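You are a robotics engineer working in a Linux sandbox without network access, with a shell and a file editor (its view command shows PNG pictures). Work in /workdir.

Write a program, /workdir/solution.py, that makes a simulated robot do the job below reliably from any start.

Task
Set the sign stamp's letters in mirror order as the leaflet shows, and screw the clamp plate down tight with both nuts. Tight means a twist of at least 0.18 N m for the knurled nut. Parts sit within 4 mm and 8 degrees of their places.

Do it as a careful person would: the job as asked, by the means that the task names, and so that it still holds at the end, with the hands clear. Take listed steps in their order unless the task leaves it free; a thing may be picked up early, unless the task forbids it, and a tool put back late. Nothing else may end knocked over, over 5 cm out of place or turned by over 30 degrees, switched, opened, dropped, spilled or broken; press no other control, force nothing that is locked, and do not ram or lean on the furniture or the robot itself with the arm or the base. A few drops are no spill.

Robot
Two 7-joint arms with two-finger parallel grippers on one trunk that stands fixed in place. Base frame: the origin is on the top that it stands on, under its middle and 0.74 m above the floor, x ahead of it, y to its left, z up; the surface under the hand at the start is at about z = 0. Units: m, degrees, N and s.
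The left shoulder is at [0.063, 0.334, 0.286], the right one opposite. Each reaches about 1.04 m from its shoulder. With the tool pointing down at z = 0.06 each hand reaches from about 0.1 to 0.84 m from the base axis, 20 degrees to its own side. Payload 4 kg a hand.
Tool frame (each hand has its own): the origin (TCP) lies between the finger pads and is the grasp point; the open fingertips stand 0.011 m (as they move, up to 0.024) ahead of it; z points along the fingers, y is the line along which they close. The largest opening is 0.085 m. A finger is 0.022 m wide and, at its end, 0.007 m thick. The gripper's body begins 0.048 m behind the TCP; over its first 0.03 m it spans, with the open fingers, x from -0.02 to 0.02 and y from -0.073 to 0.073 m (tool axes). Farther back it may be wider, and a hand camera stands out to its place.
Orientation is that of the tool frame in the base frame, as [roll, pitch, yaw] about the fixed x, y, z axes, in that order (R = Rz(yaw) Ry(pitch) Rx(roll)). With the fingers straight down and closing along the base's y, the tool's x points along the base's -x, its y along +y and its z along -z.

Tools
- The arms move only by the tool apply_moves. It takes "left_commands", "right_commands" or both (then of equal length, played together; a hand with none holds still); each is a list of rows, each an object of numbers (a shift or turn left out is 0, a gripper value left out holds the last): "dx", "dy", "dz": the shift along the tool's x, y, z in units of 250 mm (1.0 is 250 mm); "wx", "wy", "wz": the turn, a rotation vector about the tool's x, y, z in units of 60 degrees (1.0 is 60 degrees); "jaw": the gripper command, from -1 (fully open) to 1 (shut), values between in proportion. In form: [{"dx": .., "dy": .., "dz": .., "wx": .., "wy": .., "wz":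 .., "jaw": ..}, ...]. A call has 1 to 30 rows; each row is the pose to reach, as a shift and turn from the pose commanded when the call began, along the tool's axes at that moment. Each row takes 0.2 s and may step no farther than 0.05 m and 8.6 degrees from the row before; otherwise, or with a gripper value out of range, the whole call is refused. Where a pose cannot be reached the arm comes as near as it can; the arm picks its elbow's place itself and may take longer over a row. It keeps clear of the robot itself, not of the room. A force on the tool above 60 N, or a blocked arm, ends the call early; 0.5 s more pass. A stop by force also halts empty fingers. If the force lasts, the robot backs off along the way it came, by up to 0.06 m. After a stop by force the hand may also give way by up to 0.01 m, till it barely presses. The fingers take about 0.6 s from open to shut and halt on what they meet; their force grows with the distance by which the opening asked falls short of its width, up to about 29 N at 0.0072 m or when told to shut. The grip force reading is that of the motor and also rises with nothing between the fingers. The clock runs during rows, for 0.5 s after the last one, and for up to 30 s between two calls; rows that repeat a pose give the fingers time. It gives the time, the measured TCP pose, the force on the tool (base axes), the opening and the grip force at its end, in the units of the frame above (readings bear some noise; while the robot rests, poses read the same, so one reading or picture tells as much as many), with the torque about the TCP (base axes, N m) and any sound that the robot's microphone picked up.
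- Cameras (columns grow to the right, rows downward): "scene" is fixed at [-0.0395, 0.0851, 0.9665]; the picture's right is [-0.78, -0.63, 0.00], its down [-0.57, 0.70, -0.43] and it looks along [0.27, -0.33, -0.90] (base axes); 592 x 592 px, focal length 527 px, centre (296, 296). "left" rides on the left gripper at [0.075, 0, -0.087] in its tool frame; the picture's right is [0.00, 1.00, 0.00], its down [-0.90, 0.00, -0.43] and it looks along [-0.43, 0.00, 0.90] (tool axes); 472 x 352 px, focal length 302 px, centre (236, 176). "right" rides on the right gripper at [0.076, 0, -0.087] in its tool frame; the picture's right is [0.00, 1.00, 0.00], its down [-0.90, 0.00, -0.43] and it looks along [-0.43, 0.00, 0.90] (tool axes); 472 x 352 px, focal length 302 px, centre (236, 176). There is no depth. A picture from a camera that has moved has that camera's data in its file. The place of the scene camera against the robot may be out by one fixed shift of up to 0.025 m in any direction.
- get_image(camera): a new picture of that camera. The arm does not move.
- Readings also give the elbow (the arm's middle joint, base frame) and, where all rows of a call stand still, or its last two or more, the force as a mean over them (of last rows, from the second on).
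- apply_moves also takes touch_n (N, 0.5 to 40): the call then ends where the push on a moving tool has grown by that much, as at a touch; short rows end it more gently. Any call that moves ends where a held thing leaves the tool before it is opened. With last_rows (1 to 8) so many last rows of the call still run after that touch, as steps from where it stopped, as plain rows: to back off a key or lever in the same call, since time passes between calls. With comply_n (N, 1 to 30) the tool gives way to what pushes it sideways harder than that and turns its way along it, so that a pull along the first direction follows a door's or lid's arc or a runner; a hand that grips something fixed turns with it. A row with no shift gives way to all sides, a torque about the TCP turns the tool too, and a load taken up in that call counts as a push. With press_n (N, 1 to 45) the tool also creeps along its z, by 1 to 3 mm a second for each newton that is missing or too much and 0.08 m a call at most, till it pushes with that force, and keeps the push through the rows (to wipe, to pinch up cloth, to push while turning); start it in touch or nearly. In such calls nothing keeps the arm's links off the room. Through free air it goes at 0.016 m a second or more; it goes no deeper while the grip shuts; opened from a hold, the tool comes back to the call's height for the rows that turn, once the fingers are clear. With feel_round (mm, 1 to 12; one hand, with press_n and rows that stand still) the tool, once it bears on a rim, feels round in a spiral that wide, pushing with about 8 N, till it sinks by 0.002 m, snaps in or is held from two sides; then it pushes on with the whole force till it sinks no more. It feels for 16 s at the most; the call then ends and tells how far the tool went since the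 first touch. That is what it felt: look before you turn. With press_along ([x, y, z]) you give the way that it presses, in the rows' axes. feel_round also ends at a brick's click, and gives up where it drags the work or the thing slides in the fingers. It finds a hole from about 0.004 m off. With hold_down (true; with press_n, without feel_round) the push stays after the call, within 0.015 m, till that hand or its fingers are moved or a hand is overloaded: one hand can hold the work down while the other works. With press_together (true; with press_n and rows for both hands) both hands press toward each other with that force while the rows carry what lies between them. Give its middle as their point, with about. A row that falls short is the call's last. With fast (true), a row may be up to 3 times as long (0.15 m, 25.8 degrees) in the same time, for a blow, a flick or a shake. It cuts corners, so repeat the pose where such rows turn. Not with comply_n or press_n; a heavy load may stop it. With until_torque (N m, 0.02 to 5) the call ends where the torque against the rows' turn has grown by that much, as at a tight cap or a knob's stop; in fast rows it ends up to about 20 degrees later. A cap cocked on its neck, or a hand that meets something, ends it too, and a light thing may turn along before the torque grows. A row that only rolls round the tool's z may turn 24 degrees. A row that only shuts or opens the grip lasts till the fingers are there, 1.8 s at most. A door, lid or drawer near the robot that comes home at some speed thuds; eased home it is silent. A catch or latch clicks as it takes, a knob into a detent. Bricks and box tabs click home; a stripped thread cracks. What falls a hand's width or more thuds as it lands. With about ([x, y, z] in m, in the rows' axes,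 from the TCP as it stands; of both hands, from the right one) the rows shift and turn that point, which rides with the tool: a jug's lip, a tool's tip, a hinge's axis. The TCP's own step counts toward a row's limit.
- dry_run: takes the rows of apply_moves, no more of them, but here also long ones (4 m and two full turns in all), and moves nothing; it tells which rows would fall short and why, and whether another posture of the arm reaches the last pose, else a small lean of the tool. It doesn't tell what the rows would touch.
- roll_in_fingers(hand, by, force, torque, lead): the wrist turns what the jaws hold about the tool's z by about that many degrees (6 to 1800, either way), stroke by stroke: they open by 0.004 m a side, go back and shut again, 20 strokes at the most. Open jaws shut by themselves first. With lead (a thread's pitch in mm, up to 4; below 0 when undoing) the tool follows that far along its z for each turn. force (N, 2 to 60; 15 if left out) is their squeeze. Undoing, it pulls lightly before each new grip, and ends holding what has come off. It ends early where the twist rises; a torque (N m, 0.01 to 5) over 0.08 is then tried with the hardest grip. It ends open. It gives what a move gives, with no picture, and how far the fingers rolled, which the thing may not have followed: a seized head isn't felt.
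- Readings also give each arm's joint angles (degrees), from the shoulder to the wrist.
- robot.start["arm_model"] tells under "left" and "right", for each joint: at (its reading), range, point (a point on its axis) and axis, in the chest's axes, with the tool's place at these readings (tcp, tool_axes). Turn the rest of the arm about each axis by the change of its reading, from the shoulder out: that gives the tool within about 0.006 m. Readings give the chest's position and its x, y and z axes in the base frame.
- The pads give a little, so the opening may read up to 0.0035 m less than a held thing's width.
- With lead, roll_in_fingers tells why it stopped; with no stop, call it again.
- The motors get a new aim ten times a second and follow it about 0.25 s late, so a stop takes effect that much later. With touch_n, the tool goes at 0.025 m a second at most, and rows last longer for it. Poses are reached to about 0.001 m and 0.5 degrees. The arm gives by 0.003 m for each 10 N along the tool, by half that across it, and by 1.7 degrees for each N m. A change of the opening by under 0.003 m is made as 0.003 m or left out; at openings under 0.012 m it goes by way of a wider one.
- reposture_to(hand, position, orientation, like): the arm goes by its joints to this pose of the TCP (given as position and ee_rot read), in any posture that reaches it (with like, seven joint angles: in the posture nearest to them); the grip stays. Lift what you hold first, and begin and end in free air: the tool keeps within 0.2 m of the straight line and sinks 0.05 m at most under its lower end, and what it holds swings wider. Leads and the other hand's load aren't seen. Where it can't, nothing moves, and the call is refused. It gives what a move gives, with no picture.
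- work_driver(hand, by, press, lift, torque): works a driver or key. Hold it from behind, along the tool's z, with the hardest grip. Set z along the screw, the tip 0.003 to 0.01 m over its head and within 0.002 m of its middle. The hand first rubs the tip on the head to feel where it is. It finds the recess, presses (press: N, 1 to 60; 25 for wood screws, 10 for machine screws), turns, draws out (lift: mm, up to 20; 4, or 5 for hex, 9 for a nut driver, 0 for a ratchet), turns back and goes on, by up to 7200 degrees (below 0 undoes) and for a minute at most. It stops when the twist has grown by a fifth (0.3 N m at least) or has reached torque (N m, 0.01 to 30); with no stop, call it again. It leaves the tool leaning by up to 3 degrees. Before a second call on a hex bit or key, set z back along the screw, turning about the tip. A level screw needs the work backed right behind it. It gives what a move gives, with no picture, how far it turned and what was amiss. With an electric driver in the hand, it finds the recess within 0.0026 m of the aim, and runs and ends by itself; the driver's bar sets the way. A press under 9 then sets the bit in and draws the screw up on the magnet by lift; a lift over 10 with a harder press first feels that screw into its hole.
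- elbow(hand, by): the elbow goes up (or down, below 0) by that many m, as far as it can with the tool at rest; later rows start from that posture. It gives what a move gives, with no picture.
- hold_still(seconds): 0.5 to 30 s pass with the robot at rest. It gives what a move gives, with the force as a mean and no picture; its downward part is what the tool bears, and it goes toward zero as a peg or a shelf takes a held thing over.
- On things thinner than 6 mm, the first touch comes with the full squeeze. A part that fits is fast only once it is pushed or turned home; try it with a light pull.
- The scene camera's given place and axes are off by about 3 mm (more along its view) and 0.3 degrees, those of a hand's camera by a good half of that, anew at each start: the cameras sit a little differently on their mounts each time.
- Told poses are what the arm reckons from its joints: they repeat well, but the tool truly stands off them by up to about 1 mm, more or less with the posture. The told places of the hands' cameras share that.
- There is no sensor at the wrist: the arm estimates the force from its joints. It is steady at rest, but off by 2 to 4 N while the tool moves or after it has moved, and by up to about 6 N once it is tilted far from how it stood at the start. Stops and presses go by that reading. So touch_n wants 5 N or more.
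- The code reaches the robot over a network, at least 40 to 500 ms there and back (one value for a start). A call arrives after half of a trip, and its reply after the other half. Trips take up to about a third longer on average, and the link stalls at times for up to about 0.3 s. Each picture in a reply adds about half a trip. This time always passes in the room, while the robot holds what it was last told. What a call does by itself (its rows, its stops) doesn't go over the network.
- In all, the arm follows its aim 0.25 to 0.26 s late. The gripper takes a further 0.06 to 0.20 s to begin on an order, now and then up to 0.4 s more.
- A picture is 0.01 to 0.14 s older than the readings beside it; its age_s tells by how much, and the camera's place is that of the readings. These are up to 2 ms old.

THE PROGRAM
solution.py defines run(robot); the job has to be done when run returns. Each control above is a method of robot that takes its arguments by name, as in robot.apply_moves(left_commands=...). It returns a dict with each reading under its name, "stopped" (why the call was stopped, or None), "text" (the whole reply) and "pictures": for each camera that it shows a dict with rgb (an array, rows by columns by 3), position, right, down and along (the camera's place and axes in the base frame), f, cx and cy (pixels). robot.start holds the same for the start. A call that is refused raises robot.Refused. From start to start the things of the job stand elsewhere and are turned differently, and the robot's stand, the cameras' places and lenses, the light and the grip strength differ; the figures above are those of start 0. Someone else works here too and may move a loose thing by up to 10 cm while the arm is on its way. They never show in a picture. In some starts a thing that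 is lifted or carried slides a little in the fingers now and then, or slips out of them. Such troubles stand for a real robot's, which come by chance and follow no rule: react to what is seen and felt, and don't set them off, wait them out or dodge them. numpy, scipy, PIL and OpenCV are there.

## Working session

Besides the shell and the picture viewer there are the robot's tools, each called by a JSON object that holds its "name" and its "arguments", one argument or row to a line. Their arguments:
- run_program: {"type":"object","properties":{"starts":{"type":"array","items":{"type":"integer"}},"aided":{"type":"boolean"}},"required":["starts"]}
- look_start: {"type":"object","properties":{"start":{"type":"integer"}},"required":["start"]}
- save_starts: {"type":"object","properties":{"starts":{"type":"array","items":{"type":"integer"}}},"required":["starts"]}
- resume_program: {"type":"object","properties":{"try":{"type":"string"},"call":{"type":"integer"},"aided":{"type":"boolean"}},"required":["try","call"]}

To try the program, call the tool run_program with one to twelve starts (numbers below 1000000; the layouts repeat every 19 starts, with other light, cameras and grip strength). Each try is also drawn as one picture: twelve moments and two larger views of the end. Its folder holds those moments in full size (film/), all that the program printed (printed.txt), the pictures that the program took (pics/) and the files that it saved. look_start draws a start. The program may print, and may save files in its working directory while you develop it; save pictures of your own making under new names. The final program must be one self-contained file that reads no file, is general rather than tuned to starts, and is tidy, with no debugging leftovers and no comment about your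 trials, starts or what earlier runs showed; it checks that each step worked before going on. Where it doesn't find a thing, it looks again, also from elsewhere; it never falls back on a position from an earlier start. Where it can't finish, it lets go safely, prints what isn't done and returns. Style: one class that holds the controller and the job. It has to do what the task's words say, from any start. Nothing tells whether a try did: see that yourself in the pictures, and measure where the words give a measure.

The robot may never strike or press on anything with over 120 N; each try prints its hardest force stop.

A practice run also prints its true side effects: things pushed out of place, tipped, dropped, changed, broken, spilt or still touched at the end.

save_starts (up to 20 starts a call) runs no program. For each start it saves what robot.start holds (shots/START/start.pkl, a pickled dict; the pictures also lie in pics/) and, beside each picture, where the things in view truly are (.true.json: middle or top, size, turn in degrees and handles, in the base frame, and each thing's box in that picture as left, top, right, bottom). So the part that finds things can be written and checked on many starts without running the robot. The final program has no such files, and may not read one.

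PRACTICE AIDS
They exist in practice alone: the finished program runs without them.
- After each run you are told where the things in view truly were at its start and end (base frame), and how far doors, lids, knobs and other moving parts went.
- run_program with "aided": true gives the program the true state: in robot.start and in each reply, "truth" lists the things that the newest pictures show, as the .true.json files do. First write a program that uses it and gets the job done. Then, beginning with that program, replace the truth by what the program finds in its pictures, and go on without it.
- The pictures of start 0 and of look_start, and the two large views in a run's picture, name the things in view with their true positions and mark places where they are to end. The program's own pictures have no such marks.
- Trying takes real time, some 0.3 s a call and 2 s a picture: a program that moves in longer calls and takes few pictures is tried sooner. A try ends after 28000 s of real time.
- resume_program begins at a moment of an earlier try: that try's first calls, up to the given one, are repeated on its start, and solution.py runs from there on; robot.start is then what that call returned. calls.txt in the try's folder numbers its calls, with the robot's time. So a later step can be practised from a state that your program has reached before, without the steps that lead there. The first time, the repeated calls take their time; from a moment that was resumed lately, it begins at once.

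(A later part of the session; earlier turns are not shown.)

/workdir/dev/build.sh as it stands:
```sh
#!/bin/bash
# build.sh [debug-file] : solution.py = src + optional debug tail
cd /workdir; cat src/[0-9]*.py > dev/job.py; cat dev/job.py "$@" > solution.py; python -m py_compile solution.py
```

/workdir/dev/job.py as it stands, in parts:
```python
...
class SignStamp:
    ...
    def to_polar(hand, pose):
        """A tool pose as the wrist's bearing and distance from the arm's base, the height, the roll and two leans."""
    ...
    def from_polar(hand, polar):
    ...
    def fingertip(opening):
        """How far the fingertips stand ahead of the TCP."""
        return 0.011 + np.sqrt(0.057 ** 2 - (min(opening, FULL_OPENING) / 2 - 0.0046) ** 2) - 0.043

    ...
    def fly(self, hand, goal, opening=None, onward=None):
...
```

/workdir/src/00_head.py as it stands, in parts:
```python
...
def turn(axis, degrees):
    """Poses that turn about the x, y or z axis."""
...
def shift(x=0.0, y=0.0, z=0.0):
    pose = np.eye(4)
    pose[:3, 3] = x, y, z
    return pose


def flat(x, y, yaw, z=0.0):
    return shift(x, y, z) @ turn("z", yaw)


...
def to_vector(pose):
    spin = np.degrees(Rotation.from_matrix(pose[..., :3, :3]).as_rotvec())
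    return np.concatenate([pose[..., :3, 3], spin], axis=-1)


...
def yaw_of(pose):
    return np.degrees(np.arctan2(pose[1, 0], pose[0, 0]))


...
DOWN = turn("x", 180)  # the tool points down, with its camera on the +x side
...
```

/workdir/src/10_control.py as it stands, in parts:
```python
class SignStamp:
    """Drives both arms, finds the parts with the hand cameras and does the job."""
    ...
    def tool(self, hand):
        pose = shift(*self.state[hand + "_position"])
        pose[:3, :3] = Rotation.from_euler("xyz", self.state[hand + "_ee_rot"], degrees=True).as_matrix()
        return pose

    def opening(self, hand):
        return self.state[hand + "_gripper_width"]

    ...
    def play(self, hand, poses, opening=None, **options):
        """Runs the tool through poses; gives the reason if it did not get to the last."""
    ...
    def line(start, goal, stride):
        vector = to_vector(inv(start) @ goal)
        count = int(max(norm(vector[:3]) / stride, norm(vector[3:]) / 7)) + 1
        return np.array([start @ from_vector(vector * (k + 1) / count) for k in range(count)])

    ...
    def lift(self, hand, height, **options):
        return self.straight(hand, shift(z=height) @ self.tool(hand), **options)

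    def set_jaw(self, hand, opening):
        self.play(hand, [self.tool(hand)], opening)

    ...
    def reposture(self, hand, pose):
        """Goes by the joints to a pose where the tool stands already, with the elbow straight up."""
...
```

View /workdir/runs/015_start0/film.png

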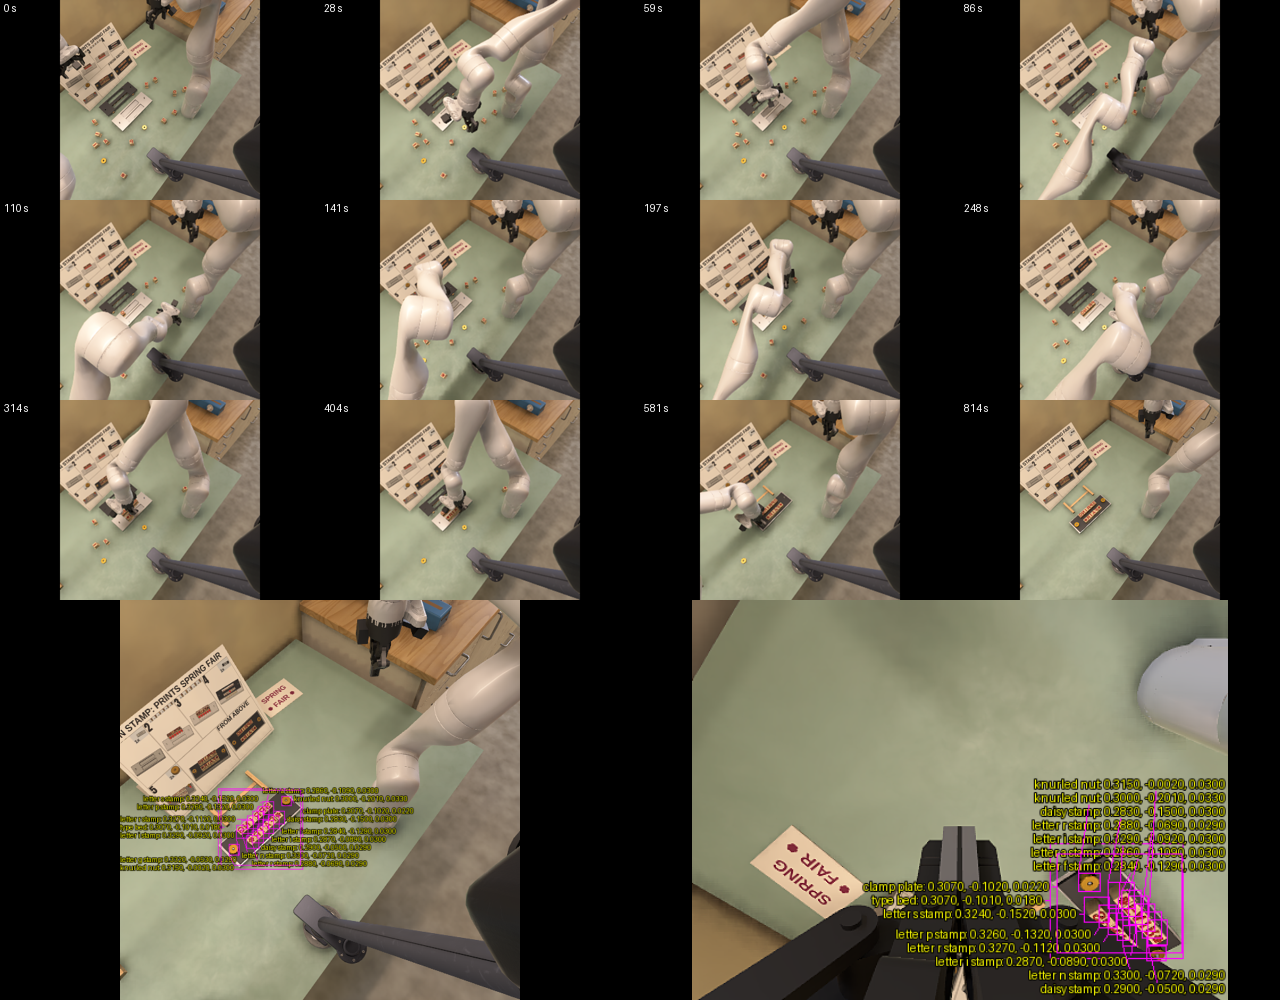

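```bash
cd /workdir && awk '$2>500 && $2<585' runs/015_start0/calls.txt; cat > dev/x1.py <<'EOF'

def run(robot):
    s=SignStamp(robot); h='left'; np.set_printoptions(precision=2,suppress=True,linewidth=200)
    T=s.tool(h); print(s.to_polar(h,T),s.state[h+'_joint angles'])
    s.set_jaw(h,.035)
    st=flat(*T[:2,3],yaw_of(T@DOWN),.025+.003+s.fingertip(.026))@DOWN@turn('z',-60)
    R=lambda a:st@turn('z',a)
    def rep(tag,goal,r=None):
        e=to_vector(inv(goal)@s.tool(h)); print('%s t%.0f e %s yaw %.1f Mz %.2f F %s w %.4f j3 %.0f j7 %.0f %s'%(tag,s.state['t'],(e[:3]*1e3).round(1),e[5],s.state[h+'_moment'][2],np.round(s.state[h+'_force'],0),s.opening(h),s.state[h+'_joint angles'][2],s.state[h+'_joint angles'][6],(r or '')[:60]))
    def ang(): return to_vector(inv(st)@s.tool(h))[5]
    hits=0
    for k in range(26):
        a=ang(); s.play(h,[R(a)]+[R(x) for x in np.linspace(a,-58,int(abs(a+58)/22)+2)[1:]]+[R(-58),R(-50)],.035)
        s.set_jaw(h,0); m0=s.state[h+'_moment'][2]
        A=s.tool(h); P=[A@turn('z',x) for x in np.linspace(0,100,9)[1:]]
        r=s.play(h,P,until_torque=.2); rep('stroke %d m0 %.2f'%(k,m0),P[-1],r)
        if r:
            hits+=1; A=s.tool(h)
            for x in range(2,16,2):
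                r=s.play(h,[s.tool(h)@turn('z',2)]*3); rep('  step',A@turn('z',x),r)
        s.set_jaw(h,.035)
        if hits>=3: break
    s.lift(h,.07); robot.get_image(camera=h)
EOF
bash dev/build.sh dev/x1.py; N=$(awk '$2>511.3 && $2<511.7{print $1}' runs/015_start0/calls.txt); echo $N
```

```text
341 500.6 s apply_moves
342 500.7 s dry_run
343 504.2 s apply_moves
344 504.3 s get_image
345 505.8 s apply_moves
346 507.8 s apply_moves
347 511.5 s apply_moves
348 512.5 s apply_moves
349 516.3 s apply_moves
350 580.8 s roll_in_fingers
351 583.5 s apply_moves
347
```

{"name": "resume_program", "arguments": {
  "try": "015_start0",
  "call": 347
}}

```text
start 0: the program ran to its end; ended at 558 s after 36 calls; force stops 0; side effects: none; picture: runs/016_start0/film.png
truly, at the start (base frame, m): type bed middle [0.31, -0.12, 0.018], turned -92.0 degrees; letter s stamp middle [0.131, -0.184, 0.019], turned -87.0 degrees; letter p stamp middle [0.189, 0.017, 0.019], turned -130.0 degrees; letter r stamp middle [0.357, -0.298, 0.019], turned 45.0 degrees; letter i stamp middle [0.325, 0.147, 0.019], turned -6.0 degrees; letter n stamp middle [0.115, -0.261, 0.019], turned -82.0 degrees; letter g stamp middle [0.19, -0.361, 0.019], turned 41.0 degrees; daisy stamp middle [0.11, 0.16, 0.019], turned 100.0 degrees; letter f stamp middle [0.424, 0.064, 0.019], turned 73.0 degrees; letter a stamp middle [0.295, 0.099, 0.019], turned -92.0 degrees; letter i stamp middle [0.358, 0.1, 0.019], turned -65.0 degrees; letter r stamp middle [0.339, -0.358, 0.019], turned -96.0 degrees; daisy stamp middle [0.157, -0.422, 0.019], turned -29.0 degrees; clamp plate middle [0.428, -0.125, 0.017], turned -93.0 degrees; knurled nut middle [0.24, 0.175, 0.005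], turned 59.0 degrees; knurled nut middle [0.193, -0.089, 0.005], turned 153.0 degrees
truly, at the end (base frame, m): type bed middle [0.31, -0.12, 0.018], turned -92.0 degrees; letter s stamp middle [0.329, -0.169, 0.03], turned -92.0 degrees; letter p stamp middle [0.33, -0.149, 0.03], turned -92.0 degrees; letter i stamp middle [0.289, -0.108, 0.03], turned 88.0 degrees; letter n stamp middle [0.332, -0.09, 0.03], turned 88.0 degrees; letter g stamp middle [0.332, -0.07, 0.03], turned -92.0 degrees; daisy stamp middle [0.291, -0.069, 0.03], turned 88.0 degrees; letter f stamp middle [0.288, -0.148, 0.03], turned -92.0 degrees; letter a stamp middle [0.288, -0.128, 0.03], turned -92.0 degrees; letter i stamp middle [0.331, -0.11, 0.03], turned -92.0 degrees; letter r stamp middle [0.29, -0.089, 0.03], turned -92.0 degrees; daisy stamp middle [0.287, -0.169, 0.03], turned -92.0 degrees; clamp plate middle [0.309, -0.12, 0.022], turned -92.0 degrees; knurled nut middle [0.24, 0.175, 0.005], turned 59.0 degrees; knurled nut middle [0.313, -0.02, 0.035], turned -22.0 degrees; plate rest middle [0.428, -0.125, 0.007], turned -93.0 degrees
[-55.42   0.43   0.06 -51.09   1.6   -1.02] [51.5, 36.4, -5.4, 109.3, 8.8, 33.6, 43.4]
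stroke 0 m0 -0.06 t519 e [-0.6 -0.3  0.2] yaw -37.2 Mz -0.07 F [-2. -0.  2.] w 0.0260 j3 27 j7 31 stopped in row 7 (left hand): the torque grew by the amount 
  step t520 e [ 0. -0.  0.] yaw -0.4 Mz 0.05 F [-2. -0.  2.] w 0.0260 j3 27 j7 32 
  step t521 e [0. 0. 0.] yaw -0.3 Mz -0.07 F [-1.  0.  1.] w 0.0260 j3 26 j7 33 
  step t522 e [0. 0. 0.] yaw -0.3 Mz -0.02 F [-1.  0.  0.] w 0.0260 j3 25 j7 35 
  step t524 e [0. 0. 0.] yaw -0.3 Mz -0.05 F [-0.  1.  0.] w 0.0260 j3 25 j7 36 
  step t525 e [ 0. -0.  0.] yaw -0.3 Mz -0.10 F [-0. -0.  0.] w 0.0260 j3 24 j7 38 
  step t526 e [-0.1  0.2 -0. ] yaw -0.5 Mz 0.05 F [-1.  0.  1.] w 0.0260 j3 24 j7 39 
  step t527 e [-0.1  0.2 -0. ] yaw -0.4 Mz 0.19 F [-1. -0.  0.] w 0.0260 j3 23 j7 41 
stroke 1 m0 -0.19 t533 e [-0.2  0.1  0.1] yaw -83.7 Mz 0.11 F [-1. -0.  1.] w 0.0239 j3 51 j7 3 stopped in row 3 (left hand): the torque grew by the amount 
  step t534 e [0. 0. 0.] yaw -0.3 Mz 0.16 F [-1. -0.  0.] w 0.0239 j3 51 j7 5 
  step t536 e [ 0.1 -0.  -0. ] yaw -0.2 Mz 0.03 F [-1.  0. -0.] w 0.0239 j3 50 j7 6 
  step t537 e [ 0.1 -0.  -0. ] yaw -0.2 Mz -0.23 F [ 0. -0.  1.] w 0.0239 j3 50 j7 8 
  step t538 e [ 0.1 -0.  -0. ] yaw -0.1 Mz -0.03 F [ 0. -1.  1.] w 0.0239 j3 49 j7 10 
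  step t539 e [ 0.1 -0.1  0. ] yaw -0.3 Mz 0.14 F [-1. -1.  1.] w 0.0239 j3 48 j7 11 
  step t540 e [ 0.  -0.1  0. ] yaw -0.2 Mz -0.07 F [-1. -1.  1.] w 0.0239 j3 48 j7 13 
  step t542 e [ 0.  -0.1  0. ] yaw -0.1 Mz 0.05 F [-0.  0.  0.] w 0.0239 j3 47 j7 14 
stroke 2 m0 -0.10 t548 e [-0.6 -0.   0.2] yaw -51.5 Mz -0.09 F [ 0.  1. -1.] w 0.0256 j3 60 j7 41 stopped in row 5 (left hand): the torque grew by the amount 
  step t549 e [ 0.1 -0.1 -0. ] yaw -0.1 Mz -0.09 F [-0.  1. -0.] w 0.0256 j3 59 j7 42 
  step t550 e [ 0.1 -0.1 -0. ] yaw -0.1 Mz -0.13 F [-1.  0. -0.] w 0.0256 j3 59 j7 44 
  step t551 e [ 0.1 -0.1 -0. ] yaw -0.1 Mz -0.20 F [ 0.  0. -1.] w 0.0256 j3 58 j7 46 
  step t552 e [ 0.1 -0.1 -0. ] yaw -0.2 Mz -0.25 F [-0.  0. -1.] w 0.0256 j3 59 j7 48 
  step t554 e [ 0.1 -0.1 -0. ] yaw -0.2 Mz -0.16 F [ 0.  1. -2.] w 0.0256 j3 58 j7 50 
  step t555 e [ 0.1 -0.2 -0. ] yaw -0.2 Mz -0.12 F [-1.  1. -1.] w 0.0256 j3 58 j7 51 
  step t556 e [ 0.  -0.2 -0. ] yaw -0.1 Mz 0.15 F [-0. -0. -0.] w 0.0256 j3 57 j7 53
```

```bash
cd /workdir && grep -A12 "screw_nut" runs/015_start2/log.txt | grep -E "rolled|reach|nut " | cut -c1-150; cat > dev/x1.py <<'EOF'

def run(robot):
    s=SignStamp(robot); h='left'; np.set_printoptions(precision=2,suppress=True,linewidth=200)
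    T=s.tool(h)
    s.set_jaw(h,.035)
    st=flat(*T[:2,3],yaw_of(T@DOWN),.025+.003+s.fingertip(.026))@DOWN@turn('z',-60)
    R=lambda a:st@turn('z',a)
    def rd(goal):
        e=to_vector(inv(goal)@s.tool(h)); return '%5.1f %5.2f w%.1f'%(e[5],s.state[h+'_moment'][2],s.opening(h)*1e3)
    def ang(): return to_vector(inv(st)@s.tool(h))[5]
    def back(to):
        a=ang(); s.play(h,[R(a)]+[R(x) for x in np.linspace(a,to-6,int(abs(a-to+6)/22)+2)[1:]]+[R(to-6),R(to)],.035)
    for k in range(21):
        back(-55); s.set_jaw(h,0)
        A=s.tool(h); P=[A@turn('z',x) for x in (20,42,64,84,98,106,110,110)]
        r=s.play(h,P); a=rd(P[-1]); s.set_jaw(h,.035); print(k,'t%.0f'%s.state['t'],a,'|',rd(P[-1]),((s.tool(h)-st)[:3,3]*1e3).round(1),round(s.state[h+'_joint angles'][2]),r or '')
    for jaw in (.035,0,0):
        back(-10); s.set_jaw(h,jaw); A=s.tool(h); o=[]
        for x in range(10):
            G=s.tool(h)@turn('z',2); s.play(h,[G]*2); o.append(rd(G))
        print(jaw,' |'.join(o)); s.set_jaw(h,.035)
    back(-30); s.state=robot.roll_in_fingers(hand=h,by=60,lead=1,torque=.28,force=15); print(s.state['stopped'],s.state.get('fingers rolled'),s.state['t'])
    s.lift(h,.07); robot.get_image(camera=h)
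EOF
bash dev/build.sh dev/x1.py
```

```text
 485.4  screw_nut left -0.1
 492.0   nut touch 0.005759
 495.8   nut started 0.005094
 565.3   rolled None 1000 [0.2966, 0.1472, 0.0525]
 568.1   play left 11 {} err [-1.8, -0.8, 1.5, -0.3, 0.1, -37.1] F [-0.2, -0.3, -0.5] w 0.0392 out of reach 
 627.6   rolled None 700 [0.2947, 0.1472, 0.0526]
 629.9   play left 8 {} err [-2.6, -0.4, 1.1, -0.2, -0.1, -37.0] F [-0.6, 0.6, 0.0] w 0.0376 out of reach 
 682.0   rolled the twist at the wrist rose to the torque asked for 401 [0.2944, 0.1484, 0.0549]
 714.0  screw_nut left 0.1
 721.4   nut touch 0.01279
 725.2   nut started 0.006306
 794.9   rolled None 990 [0.2974, -0.0517, 0.0517]
 797.6   play left 12 {} err [0.3, -1.3, 2.9, 0.0, 0.2, -60.4] F [-0.6, 0.5, 0.0] w 0.0392 out of reach 
 869.0   rolled None 880 [0.2972, -0.0523, 0.0493]
 870.7   play left 10 {} err [0.3, 0.3, 4.6, -0.1, -0.2, -61.6] F [-0.8, 0.3, 0.7] w 0.0396 out of reach 
 910.3   rolled the twist at the wrist rose to the torque asked for 247 [0.2948, -0.0532, 0.0494]
```

{"name": "resume_program", "arguments": {
  "try": "015_start0",
  "call": 347
}}

```text
start 0: the program ran to its end; ended at 728 s after 128 calls; force stops 0; side effects: none; picture: runs/017_start0/film.png
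truly, at the start (base frame, m): type bed middle [0.31, -0.12, 0.018], turned -92.0 degrees; letter s stamp middle [0.131, -0.184, 0.019], turned -87.0 degrees; letter p stamp middle [0.189, 0.017, 0.019], turned -130.0 degrees; letter r stamp middle [0.357, -0.298, 0.019], turned 45.0 degrees; letter i stamp middle [0.325, 0.147, 0.019], turned -6.0 degrees; letter n stamp middle [0.115, -0.261, 0.019], turned -82.0 degrees; letter g stamp middle [0.19, -0.361, 0.019], turned 41.0 degrees; daisy stamp middle [0.11, 0.16, 0.019], turned 100.0 degrees; letter f stamp middle [0.424, 0.064, 0.019], turned 73.0 degrees; letter a stamp middle [0.295, 0.099, 0.019], turned -92.0 degrees; letter i stamp middle [0.358, 0.1, 0.019], turned -65.0 degrees; letter r stamp middle [0.339, -0.358, 0.019], turned -96.0 degrees; daisy stamp middle [0.157, -0.422, 0.019], turned -29.0 degrees; clamp plate middle [0.428, -0.125, 0.017], turned -93.0 degrees; knurled nut middle [0.24, 0.175, 0.005], turned 59.0 degrees; knurled nut middle [0.193, -0.089, 0.005], turned 153.0 degrees
truly, at the end (base frame, m): type bed middle [0.309, -0.12, 0.018], turned -92.0 degrees; letter s stamp middle [0.329, -0.169, 0.03], turned -92.0 degrees; letter p stamp middle [0.329, -0.149, 0.029], turned -92.0 degrees; letter r stamp middle [0.33, -0.129, 0.029], turned -92.0 degrees; letter i stamp middle [0.288, -0.109, 0.029], turned 88.0 degrees; letter n stamp middle [0.331, -0.09, 0.029], turned 88.0 degrees; letter g stamp middle [0.332, -0.071, 0.029], turned -92.0 degrees; daisy stamp middle [0.29, -0.069, 0.029], turned 88.0 degrees; letter f stamp middle [0.287, -0.148, 0.029], turned -92.0 degrees; letter a stamp middle [0.288, -0.128, 0.029], turned -92.0 degrees; letter i stamp middle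 [0.33, -0.11, 0.029], turned -92.0 degrees; letter r stamp middle [0.289, -0.089, 0.029], turned -92.0 degrees; daisy stamp middle [0.287, -0.169, 0.03], turned -91.0 degrees; clamp plate middle [0.309, -0.121, 0.022], turned -92.0 degrees; knurled nut middle [0.24, 0.175, 0.005], turned 59.0 degrees; knurled nut middle [0.312, -0.02, 0.03], turned -131.0 degrees
0 t520  -0.1 -0.21 w26.0 |  -0.2 -0.19 w34.9 [0.5 0.1 0.2] -12 
1 t528   0.3 -0.12 w23.9 |   0.3 -0.23 w35.1 [ 0.5  1.3 -0.1] -12 
2 t536  -0.0  0.05 w26.0 |  -0.0 -0.11 w34.9 [ 0.5  1.7 -0.1] -7 
3 t543  -0.1  0.08 w23.9 |  -0.1  0.05 w35.1 [-1.1  0.6 -0.1] -8 
4 t551   0.3 -0.15 w26.0 |   0.4 -0.14 w34.9 [-0.4 -3.8  1.1] -9 
5 t558   0.1 -0.15 w23.9 |   0.1 -0.17 w35.1 [-1.2 -1.8 -0.5] -9 
6 t566  -0.3 -0.05 w26.0 |  -0.3 -0.07 w34.9 [ 0.1 -0.5  0.3] -10 
7 t573   0.2  0.09 w23.9 |   0.2 -0.04 w35.1 [ 1.3  2.8 -0.5] -10 
8 t581  -0.2 -0.13 w26.0 |  -0.0 -0.16 w34.9 [ 0.9  2.5 -0.1] -10 
9 t589  -0.3  0.00 w23.9 |  -0.3 -0.01 w35.1 [ 0.   1.5 -0.5] -10 
10 t596  -0.0  0.18 w26.0 |   0.0  0.17 w34.9 [-0.9  0.1  0.3] -9 
11 t604   0.2  0.12 w23.9 |   0.2  0.16 w35.1 [-0.5 -4.6  0.8] -8 
12 t611  -0.4  0.01 w26.0 |  -0.3 -0.12 w34.9 [ 0.   0.3 -0.5] -9 
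13 t618  -0.1 -0.09 w23.9 |  -0.1  0.06 w35.1 [-0.2  0.3 -0.2] -8 
14 t625   0.5 -0.10 w26.0 |   0.1 -0.08 w34.9 [ 1.  -0.5 -0.1] -11 
15 t632   0.4 -0.18 w23.9 |   0.2  0.06 w35.1 [-1.2  0.2  0.7] -12 
16 t640   0.5 -0.20 w26.0 |   0.4  0.01 w34.9 [ 0.6  0.7 -0.5] -8 
17 t647   0.4  0.03 w23.9 |   0.5 -0.12 w35.1 [ 0.6 -0.7  0.3] -7 
18 t654   0.1 -0.41 w24.8 |   0.1 -0.19 w34.9 [-0.3  0.  -0.4] -8 
19 t661   0.2 -0.13 w24.8 |  -0.3  0.06 w34.9 [0.  0.1 0.1] -11 
20 t669   0.3 -0.08 w24.8 |  -0.2 -0.10 w34.9 [-0.5 -0.1 -0.2] -7 
0.035  -0.0 -0.09 w34.9 | -0.1 -0.02 w34.9 | -0.0  0.15 w34.9 |  0.2 -0.12 w34.9 | -0.1  0.00 w34.9 | -0.2 -0.03 w34.9 |  0.2 -0.13 w34.9 | -0.0 -0.04 w34.9 | -0.0 -0.07 w34.9 | -0.0  0.06 w34.9
0  -0.5 -0.04 w26.0 |  0.2  0.17 w26.0 | -0.1  0.17 w26.0 | -0.0  0.15 w26.0 |  0.2  0.20 w25.6 |  0.2 -0.14 w25.6 | -0.3 -0.09 w25.6 |  0.4 -0.21 w25.2 | -0.3 -0.20 w25.2 |  0.3 -0.08 w24.8
0  -0.2  0.20 w26.0 | -0.2 -0.09 w26.0 | -0.0 -0.05 w26.0 |  0.2  0.12 w26.0 |  0.2 -0.01 w25.6 |  0.1 -0.16 w25.6 | -0.3 -0.10 w25.6 |  0.1 -0.17 w25.2 |  0.2 -0.17 w25.2 |  0.1  0.04 w24.8
None 60.0 727.0
```

```bash
cd /workdir && cat > dev/x2.py <<'EOF'

class A(SignStamp):
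    aim=None
    def rows(s,h,poses):
        if s.aim is None: return super().rows(h,poses)
        real=s.tool; s.tool=lambda h:s.aim
        try: return super().rows(h,poses)
        finally: del s.tool
    def play(s,h,poses,*a,**k):
        r=super().play(h,poses,*a,**k)
        if s.aim is not None: s.aim=poses[-1]
        return r
def run(robot):
    s=A(robot); h='left'; np.set_printoptions(precision=1,suppress=True,linewidth=220)
    st=s.from_polar(h,[-55,.43,.13,0,0,0])[0]
    s.fly(h,st); s.reposture(h,st); s.aim=st
    R=lambda a:st@turn('z',a)
    def e(): v=to_vector(s.tool(h)@inv(s.aim)); d=(s.tool(h)-s.aim)[:3,3]*1e3; return '(%4.1f %4.1f %4.1f y%4.1f)'%(*d,v[5])
    s.play(h,[R(a) for a in(-14,-28,-42,-56)])
    for n in (5,10):
        o=[]
        for k in range(6):
            s.play(h,[R(a) for a in np.linspace(-56,56,n+1)[1:]],.03); a=e(); s.play(h,[R(56)],.04); o.append(a+e())
            s.play(h,[R(a) for a in np.linspace(56,-56,n+1)[1:]]); o[-1]+=' b'+e()
        print(n,'\n'.join(o))
    s.play(h,[R(a) for a in(-42,-28,-14,0)])
    o=[]
    for k in range(14):
        G=shift(*s.random.uniform(-.03,.03,3))@st@turn('z',s.random.uniform(-8,8)); s.play(h,s.line(s.aim,G,.01)); a=e()
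        s.play(h,s.line(G,shift(z=-.02)@G,.003)); o.append(a+e())
    print('moves',' '.join(o))
    o=[];G=s.aim
    for k in range(14): s.play(h,[shift(.0003*(k+1))@G]); o.append(e())
    print('tiny',' '.join(o))
    s.play(h,s.line(s.aim,shift(z=-.01)@s.aim,.003),touch_n=6); print(e()); print(s.state['text'][-200:])
    s.state=robot.elbow(hand=h,by=.3); print('elbow',e()); s.play(h,[shift(z=.01)@s.aim]); print(e())
EOF
bash dev/build.sh dev/x2.py; grep -h "commanded pose now lies" runs/015_start0/log.txt | head -1 | cut -c100-600
```

```text
 0.022 stopped in row 10 (left hand): the force on the tool changed by as much as was asked; the commanded pose now lies on the row's line, as far along as the tool got {'stopped in row 10 (left hand)': "the force on the tool changed by as much as was asked; the commanded pose now lies on the row's line, as far along as the tool got"}
```

{"name": "run_program", "arguments": {
  "starts": [0],
  "aided": true
}}

```text
start 0: the program ran to its end; ended at 148 s after 89 calls; force stops 0; side effects: none; picture: runs/018_start0/film.png
truly, at the start (base frame, m): type bed middle [0.31, -0.12, 0.018], turned -92.0 degrees; letter s stamp middle [0.131, -0.184, 0.019], turned -87.0 degrees; letter p stamp middle [0.189, 0.017, 0.019], turned -130.0 degrees; letter r stamp middle [0.357, -0.298, 0.019], turned 45.0 degrees; letter i stamp middle [0.325, 0.147, 0.019], turned -6.0 degrees; letter n stamp middle [0.115, -0.261, 0.019], turned -82.0 degrees; letter g stamp middle [0.19, -0.361, 0.019], turned 41.0 degrees; daisy stamp middle [0.11, 0.16, 0.019], turned 100.0 degrees; letter f stamp middle [0.424, 0.064, 0.019], turned 73.0 degrees; letter a stamp middle [0.295, 0.099, 0.019], turned -92.0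 degrees; letter i stamp middle [0.358, 0.1, 0.019], turned -65.0 degrees; letter r stamp middle [0.339, -0.358, 0.019], turned -96.0 degrees; daisy stamp middle [0.157, -0.422, 0.019], turned -29.0 degrees; clamp plate middle [0.428, -0.125, 0.017], turned -93.0 degrees; knurled nut middle [0.24, 0.175, 0.005], turned 59.0 degrees; knurled nut middle [0.193, -0.089, 0.005], turned 153.0 degrees
truly, at the end (base frame, m): type bed middle [0.31, -0.12, 0.018], turned -92.0 degrees; letter s stamp middle [0.131, -0.184, 0.019], turned -87.0 degrees; letter p stamp middle [0.189, 0.017, 0.019], turned -130.0 degrees; letter r stamp middle [0.357, -0.298, 0.019], turned 45.0 degrees; letter i stamp middle [0.325, 0.147, 0.019], turned -6.0 degrees; letter n stamp middle [0.115, -0.261, 0.019], turned -82.0 degrees; letter g stamp middle [0.19, -0.361, 0.019], turned 41.0 degrees; daisy stamp middle [0.11, 0.16, 0.019], turned 100.0 degrees; letter f stamp middle [0.424, 0.064, 0.019], turned 73.0 degrees; letter a stamp middle [0.295, 0.099, 0.019], turned -92.0 degrees; letter i stamp middle [0.358, 0.1, 0.019], turned -65.0 degrees; letter r stamp middle [0.339, -0.358, 0.019], turned -96.0 degrees; daisy stamp middle [0.157, -0.422, 0.019], turned -29.0 degrees; clamp plate middle [0.428, -0.125, 0.017], turned -93.0 degrees; knurled nut middle [0.24, 0.175, 0.005], turned 59.0 degrees; knurled nut middle [0.193, -0.089, 0.005], turned 153.0 degrees
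5 (-0.0  0.0 -0.3 y 0.3)(-0.0  0.0 -0.3 y-0.2) b(-0.2 -0.2  0.3 y-0.1)
( 0.7  0.3  0.7 y-0.1)( 0.4 -0.1  0.2 y 0.0) b(-0.0 -0.6  0.0 y 0.2)
(-0.0 -0.3  0.3 y 0.2)(-0.6  0.1  0.0 y 0.2) b( 0.3  0.5 -0.2 y 0.1)
(-1.0 -0.1  0.1 y-0.0)(-0.0  0.5 -0.1 y 0.1) b( 0.3 -0.3 -0.2 y 0.3)
( 1.0  0.1  0.1 y-0.2)(-0.0 -0.5  0.0 y-0.2) b( 0.1 -0.5  0.1 y 0.3)
( 0.3  0.4  0.0 y 0.1)( 0.1  0.3 -0.1 y 0.1) b(-0.9 -0.3 -0.1 y 0.3)
10 (-0.3 -0.2 -0.3 y-0.2)(-0.2 -0.1 -0.4 y-0.0) b(-0.5 -0.3  0.2 y 0.4)
(-0.3  0.0 -0.1 y-0.2)(-0.0 -0.1  0.1 y-0.2) b( 0.2  0.3  0.0 y 0.2)
( 0.6 -0.1 -0.3 y-0.3)( 0.4  0.0  0.0 y-0.2) b(-0.3  0.3 -0.2 y 0.2)
( 0.7  0.1  0.2 y-0.2)(-0.1 -0.5  0.0 y-0.1) b(-0.0  0.1  0.3 y 0.1)
(-0.2 -0.4  0.2 y 0.0)(-0.2 -0.4  0.1 y 0.1) b(-0.2  0.1  0.0 y 0.1)
( 0.1 -0.1  0.2 y 0.0)( 0.1 -0.2  0.1 y 0.1) b( 0.3 -0.2  0.5 y 0.1)
moves ( 0.3  0.3 -0.3 y-0.2)(-0.4  0.3 -0.5 y-0.1) ( 0.6  0.1  0.1 y-0.3)(-0.1  0.4 -0.3 y-0.3) (-0.2 -0.0 -0.2 y 0.1)( 0.5  0.3 -0.4 y 0.1) ( 0.2  0.3  0.1 y-0.1)(-0.1  0.7 -0.3 y-0.1) ( 0.9  0.2 -0.3 y 0.1)( 0.4  0.0  0.1 y 0.1) (-0.2  0.0  0.0 y-0.0)( 0.2  0.2 -0.8 y-0.0) ( 0.1  0.1  0.3 y-0.1)( 0.1  0.4 -0.8 y-0.0) (-0.5 -0.0 -0.3 y-0.1)(-0.5  0.1 -0.7 y-0.1) ( 0.1 -0.1 -0.3 y 0.2)( 0.2 -0.1 -0.5 y 0.3) (-0.1  0.2  0.5 y 0.1)(-0.2  0.3 -0.7 y 0.1) ( 0.4  0.2  0.4 y-0.0)(-0.3  0.3 -0.3 y-0.1) (-0.2  1.0 -0.5 y 0.1)( 0.6 -0.1 -0.2 y 0.1) ( 0.8  0.4  0.2 y 0.1)( 0.5  1.0  0.1 y 0.1) ( 0.6 -0.1 -0.4 y 0.1)( 0.4  0.5 -0.4 y 0.2)
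tiny ( 0.1  0.5 -0.3 y 0.2) (-0.2  0.4 -0.2 y 0.2) ( 0.4 -0.4 -0.3 y 0.2) ( 0.1 -0.4 -0.4 y 0.2) ( 0.7  0.5 -0.4 y 0.2) ( 0.3  0.4 -0.4 y 0.2) ( 0.5 -0.4 -0.5 y 0.2) ( 1.0  0.4 -0.5 y 0.2) ( 0.6  0.4 -0.5 y 0.2) ( 0.3  0.4 -0.5 y 0.2) ( 0.7 -0.6 -0.4 y 0.2) ( 1.3  0.2 -0.8 y 0.2) ( 1.0  0.2 -0.8 y 0.2) ( 0.7  0.2 -0.8 y 0.2)
( 0.8  0.1 -0.5 y 0.2)
lbow: [0.1461, -0.31, 0.6971]
left joints allow a turn about the tool's z of: [230.0, -240.0]
chest position: [-0.0001, -0.0001, 0.2858]
chest axes: [[1.0, 0.0, 0.0], [0.0, 1.0, 0.0], [0.0, 0.0, 1.0]]
elbow ( 0.9  0.0 -0.1 y 0.2)
( 1.0 -0.3 -0.6 y 0.2)
```

```bash
cd /workdir && ls && ls src dev && wc -l src/*.py && cat src/00_head.py | cut -c1-200
```

```text
__pycache__
dev
pics
runs
shots
solution.py
src
start0
dev:
a.png
b.png
ba.pkl
ba.py
ba2.py
base.py
build.sh
collect.py
data.py
dbg.py
ed.py
geo.py
glyph_out.pkl
glyphs.pkl
grid.py
job.py
kin.py
lay.py
layouts.json
m.py
m0.png
m1.png
m2.png
m3.png
mont.py
show.py
t1.py
t10.py
t2.py
t3.py
t4.py
t5.py
t6.pkl
t6.py
t7.py
t8.py
t9.py
x1.py
x2.py

src:
00_head.py
10_control.py
20_plan.py
30_look.py
35_find.py
37_track.py
40_grasp.py
50_job.py
  181 src/00_head.py
  100 src/10_control.py
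  208 src/20_plan.py
  195 src/30_look.py
  123 src/35_find.py
  149 src/37_track.py
  176 src/40_grasp.py
  181 src/50_job.py
 1313 total
"""Sets the letters of a sign stamp in mirror order and screws the clamp plate down with both nuts.

Lengths are in metres and angles in degrees. A pose is a 4 x 4 matrix. The frame of a part has its
origin in the middle of its underside; on the bed and on a stamp, x runs along the row of letters
and y towards their heads.
"""
import itertools
from types import SimpleNamespace

import cv2
import numpy as np
from numpy.linalg import inv, norm
from scipy import ndimage
from scipy.spatial.transform import Rotation


def turn(axis, degrees):
    """Poses that turn about the x, y or z axis."""
    angle = np.radians(np.asarray(degrees, float))
    i, j = {"x": (1, 2), "y": (2, 0), "z": (0, 1)}[axis]
    pose = np.tile(np.eye(4), angle.shape + (1, 1))
    pose[..., i, i] = pose[..., j, j] = np.cos(angle)
    pose[..., j, i], pose[..., i, j] = np.sin(angle), -np.sin(angle)
    return pose


def shift(x=0.0, y=0.0, z=0.0):
    pose = np.eye(4)
    pose[:3, 3] = x, y, z
    return pose


def flat(x, y, yaw, z=0.0):
    return shift(x, y, z) @ turn("z", yaw)


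def from_vector(vector):
    """The pose with this shift and this rotation vector."""
    pose = shift(*vector[:3])
    pose[:3, :3] = Rotation.from_rotvec(np.radians(vector[3:])).as_matrix()
    return pose


def to_vector(pose):
    spin = np.degrees(Rotation.from_matrix(pose[..., :3, :3]).as_rotvec())
    return np.concatenate([pose[..., :3, 3], spin], axis=-1)


def carry(pose, points):
    """Points given in the frame of a pose (or of many), told in the frame around it."""
    return np.asarray(points, float) @ np.swapaxes(pose[..., :3, :3], -1, -2) + pose[..., None, :3, 3]


def yaw_of(pose):
    return np.degrees(np.arctan2(pose[1, 0], pose[0, 0]))


def lean_of(pose):
    """How far the z axis stands off the vertical."""
    return np.degrees(np.arccos(np.clip(pose[2, 2], -1, 1)))


def apart(first, second):
    """The level distance between two poses."""
    return norm(first[:2, 3] - second[:2, 3])


def wrap(degrees):
    return (degrees + 180) % 360 - 180


def unit(vector):
    return vector / (norm(vector) + 1e-12)


def level(distance, degrees):
    """The spread, in six freedoms, of a thing that can only slide and turn on a level top."""
    return [distance, distance, 0, 0, 0, degrees]


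def oblong(length, width, y=0.0):
    return np.array([(-1, -1), (1, -1), (1, 1), (-1, 1)]) * [length / 2, width / 2] + [0, y]


def circle(radius, count):
    return radius * turn("z", np.arange(count) * 360 / count)[:, :2, 0]


def box(x, y, z):
    """A box from its three spans, as its pose and its half sizes."""
    spans = np.array([x, y, z], float)
    return shift(*spans.mean(axis=1)), abs(spans[:, 1] - spans[:, 0]) / 2


# What the leaflet shows, from left to right as seen from above; the upper row comes first.
ROWS = ((0.021, ("G", "N", "I", "R", "P", "S")), (-0.021, ("daisy", "R", "I", "A", "F", "daisy")))
SAME_UPSIDE_DOWN = ("I", "N", "daisy")

# The parts.
STAMP_WIDTH, STAMP_DEPTH, STAMP_BODY, STAMP_TOP = 0.0196, 0.022, 0.035, 0.037
FOOT_DEPTH, FOOT_TOP = 0.030, 0.007
BED_LENGTH, BED_WIDTH, BED_TOP = 0.244, 0.090, 0.0184
POCKET_LENGTH, POCKET_WIDTH, POCKET_FLOOR, PITCH = 0.1214, 0.031, 0.012, 0.020
STUD_X, STUD_RADIUS, STUD_TOP = 0.100, 0.003, 0.037
PLATE_LENGTH, PLATE_WIDTH, PLATE_THICK = 0.232, 0.082, 0.006
WINDOW_LENGTH, WINDOW_WIDTH, HOLE_RADIUS = 0.126, 0.024, 0.0035
PLATE_ON_REST, PLATE_ON_BED = 0.014, POCKET_FLOOR + FOOT_TOP
NUT_RADIUS, NUT_THICK, NUT_BORE, THREAD_PITCH_MM = 0.013, 0.010, 0.0036, 1.0
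LEAFLET_WIDTH, LEAFLET_LENGTH, LEAFLET_LEAN, WALL_BEHIND = 0.42, 0.33, 25.0, 0.185


def block(length, width, bottom, top, x=0.0, y=0.0):
    return box((x - length / 2, x + length / 2), (y - width / 2, y + width / 2), (bottom, top))


SOLIDS = {
    "stamp": [block(STAMP_WIDTH, FOOT_DEPTH, 0, FOOT_TOP), block(STAMP_WIDTH, STAMP_DEPTH, 0, STAMP_TOP)],
    "nut": [(turn("z", a) @ shift(z=NUT_THICK / 2), np.array([0.012, 0.005, NUT_THICK / 2])) for a in (0, 45, 90, 135)],
    "bed": [block(BED_LENGTH, BED_WIDTH, 0, BED_TOP)] + [block(0.006, 0.006, 0, STUD_TOP, x) for x in (-STUD_X, STUD_X)],
    "plate": [block(PLATE_LENGTH, PLATE_WIDTH, 0, PLATE_THICK)],
    "rest": [block(0.012, 0.09, 0, PLATE_ON_REST, x) for x in (-0.078, 0.078)] + [block(0.168, 0.014, 0, PLATE_ON_REST)],
    "leaflet": [(turn("x", -LEAFLET_LEAN) @ shift(0, 0.04, LEAFLET_LENGTH / 2),
                 np.array([LEAFLET_WIDTH / 2 + 0.04, 0.04, LEAFLET_LENGTH / 2])),
                box((-1, 1), (WALL_BEHIND, WALL_BEHIND + 0.3), (0, 1.5))],
}

OPAQUE = {
    "stamp": [block(STAMP_WIDTH, FOOT_DEPTH, 0, FOOT_TOP), block(STAMP_WIDTH, STAMP_DEPTH, 0, STAMP_BODY)],
    "nut": [(pose, half - 0.0005) for pose, half in SOLIDS["nut"]],
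    "plate": [block(PLATE_LENGTH, width, 0, PLATE_THICK, 0, y) for width, y in ((0.008, -0.037), (0.018, 0), (0.008, 0.037))]
    + [block(0.053, PLATE_WIDTH, 0, PLATE_THICK, x) for x in (-0.0895, 0.0895)],
}

# How the large parts are sought: the height of the map, the colours that speak for them, and weighted oblongs (length, width, y).
PATTERNS = {
    "bed": (BED_TOP, {"bright": 1, "dark": 0.4}, [(2, BED_LENGTH, BED_WIDTH, 0), (-1, BED_LENGTH + 0.036, BED_WIDTH + 0.03, 0)]),
    "plate": (PLATE_ON_REST + PLATE_THICK, {"dark": 1, "bright": 0.3},
              [(2, PLATE_LENGTH, PLATE_WIDTH, 0), (-1, PLATE_LENGTH + 0.036, PLATE_WIDTH + 0.03, 0)]
              + [(-2, WINDOW_LENGTH, WINDOW_WIDTH, y) for y, _ in ROWS]),
    "leaflet": (0.0, {"paper": 1}, [(2, LEAFLET_WIDTH, 0.016, 0.008), (-1, LEAFLET_WIDTH + 0.04, 0.036, -0.002)]),
}

# The outlines of the raised glyphs as seen from above, as x, y pairs in tenths of a millimetre.
GLYPHS = {
    "A": ["-20 89 -79 -89 -45 -89 -31 -44 31 -44 45 -89 79 -89 20 89",
          "22 -16 -22 -16 0 55"],
    "F": ["-65 89 -65 60 28 60 28 5 -62 5 -62 -24 28 -24 28 -89 64 -89 64 89"],
    "G": ["12 88 -22 89 -44 82 -64 68 -74 46 -44 36 -36 50 -22 58 6 60 28 50 41 32 46 0 42 -26 26 -51 6 -60 -22 -58 "
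          "-46 -45 -46 -24 -9 -24 -9 4 -80 4 -79 -60 -58 -76 -28 -88 2 -90 34 -82 56 -66 73 -38 79 -4 76 26 66 54 52 71 "
          "36 82"],
    "I": ["-18 -89 18 -89 18 89 -18 89"],
    "N": ["-75 -89 -38 -89 43 40 43 -89 75 -89 75 89 38 89 -43 -40 -43 89 -75 89"],
    "P": ["-58 76 -72 56 -75 28 -68 4 -56 -12 -34 -24 -10 -27 35 -27 35 -89 70 -89 70 89 -16 89 -40 85",
          "35 60 35 3 -16 3 -33 15 -38 33 -31 51 -12 60"],
    "R": ["78 89 -20 89 -46 82 -62 68 -70 46 -68 20 -54 -4 -34 -17 -77 -89 -38 -89 2 -22 43 -22 43 -89 78 -89",
          "-30 50 -16 59 43 59 43 8 -16 9 -30 20 -34 35"],
    "S": ["-44 82 -62 64 -66 46 -36 42 -20 59 8 62 26 57 33 44 22 29 -36 11 -56 2 -70 -14 -74 -34 -69 -62 -50 -80 "
          "-18 -89 26 -88 54 -76 67 -61 74 -42 44 -36 28 -55 2 -62 -20 -59 -38 -48 -39 -34 -22 -20 28 -6 56 8 67 30 "
          "66 54 56 70 38 83 10 89 -14 89"],
    "daisy": ["50 -29 69 -22 79 0 69 22 50 29 54 48 40 68 15 71 0 58 -15 71 -40 68 -54 48 -50 29 -69 22 -79 0 -69 -22 "
              "-50 -29 -54 -48 -40 -68 -15 -71 0 -58 15 -71 40 -68 54 -48"],
}
PATCH_STEP = 0.0009  # the size of a pixel in the small pictures by which glyphs are told apart
SHARP = 0.0009  # the size of a pixel on a thing, under which a picture is good enough to take the thing by

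# The robot.
SIDE = {"left": 1.0, "right": -1.0}
SHOULDER = {hand: np.array([0.06, 0.33 * side, 0.286]) for hand, side in SIDE.items()}
UPPER_ARM, FOREARM, WRIST_TO_TCP, FULL_OPENING = 0.4208, 0.3143, 0.3095, 0.085
WRIST_REACH, ROLL_RANGE = (0.252, 0.722), 176.0
MAST_BOX = box((-0.09, 0.073), (-0.025, 0.025), (0.06, 0.096))
MAST_RODS = [((0, 0, -0.03), (0, 0, 0.02), 0.05), ((0, 0, 0.02), (0, 0, 0.1), 0.033), ((0, 0, 0.1), (-0.185, 0, 0.7), 0.02)]
DOWN = turn("x", 180)  # the tool points down, with its camera on the +x side
CRUISE, TALLEST = 0.34, 0.3  # the TCP's height in unknown air, and that of the tallest thing on the table
HOVER = {"stamp": 0.06, "nut": 0.07, "plate": 0.1}  # how far back a hand stands to look at a thing before taking it
TOUCH = 6.0  # the push, in N, that counts as a touch
LOOKOUTS = ((-72, 0.22), (-45, 0.36), (-15, 0.36), (25, 0.28), (75, 0.18))  # bearings, outwards from ahead, and distances from an arm's base

# The map of free air.
MAP_CORNER, MAP_SHAPE, MAP_CELL = np.array([-0.2, -0.75, 0.0]), (80, 120, 32), 0.0125
MAP_POINTS = MAP_CORNER + (np.moveaxis(np.indices(MAP_SHAPE), 0, -1) + 0.5) * MAP_CELL
```

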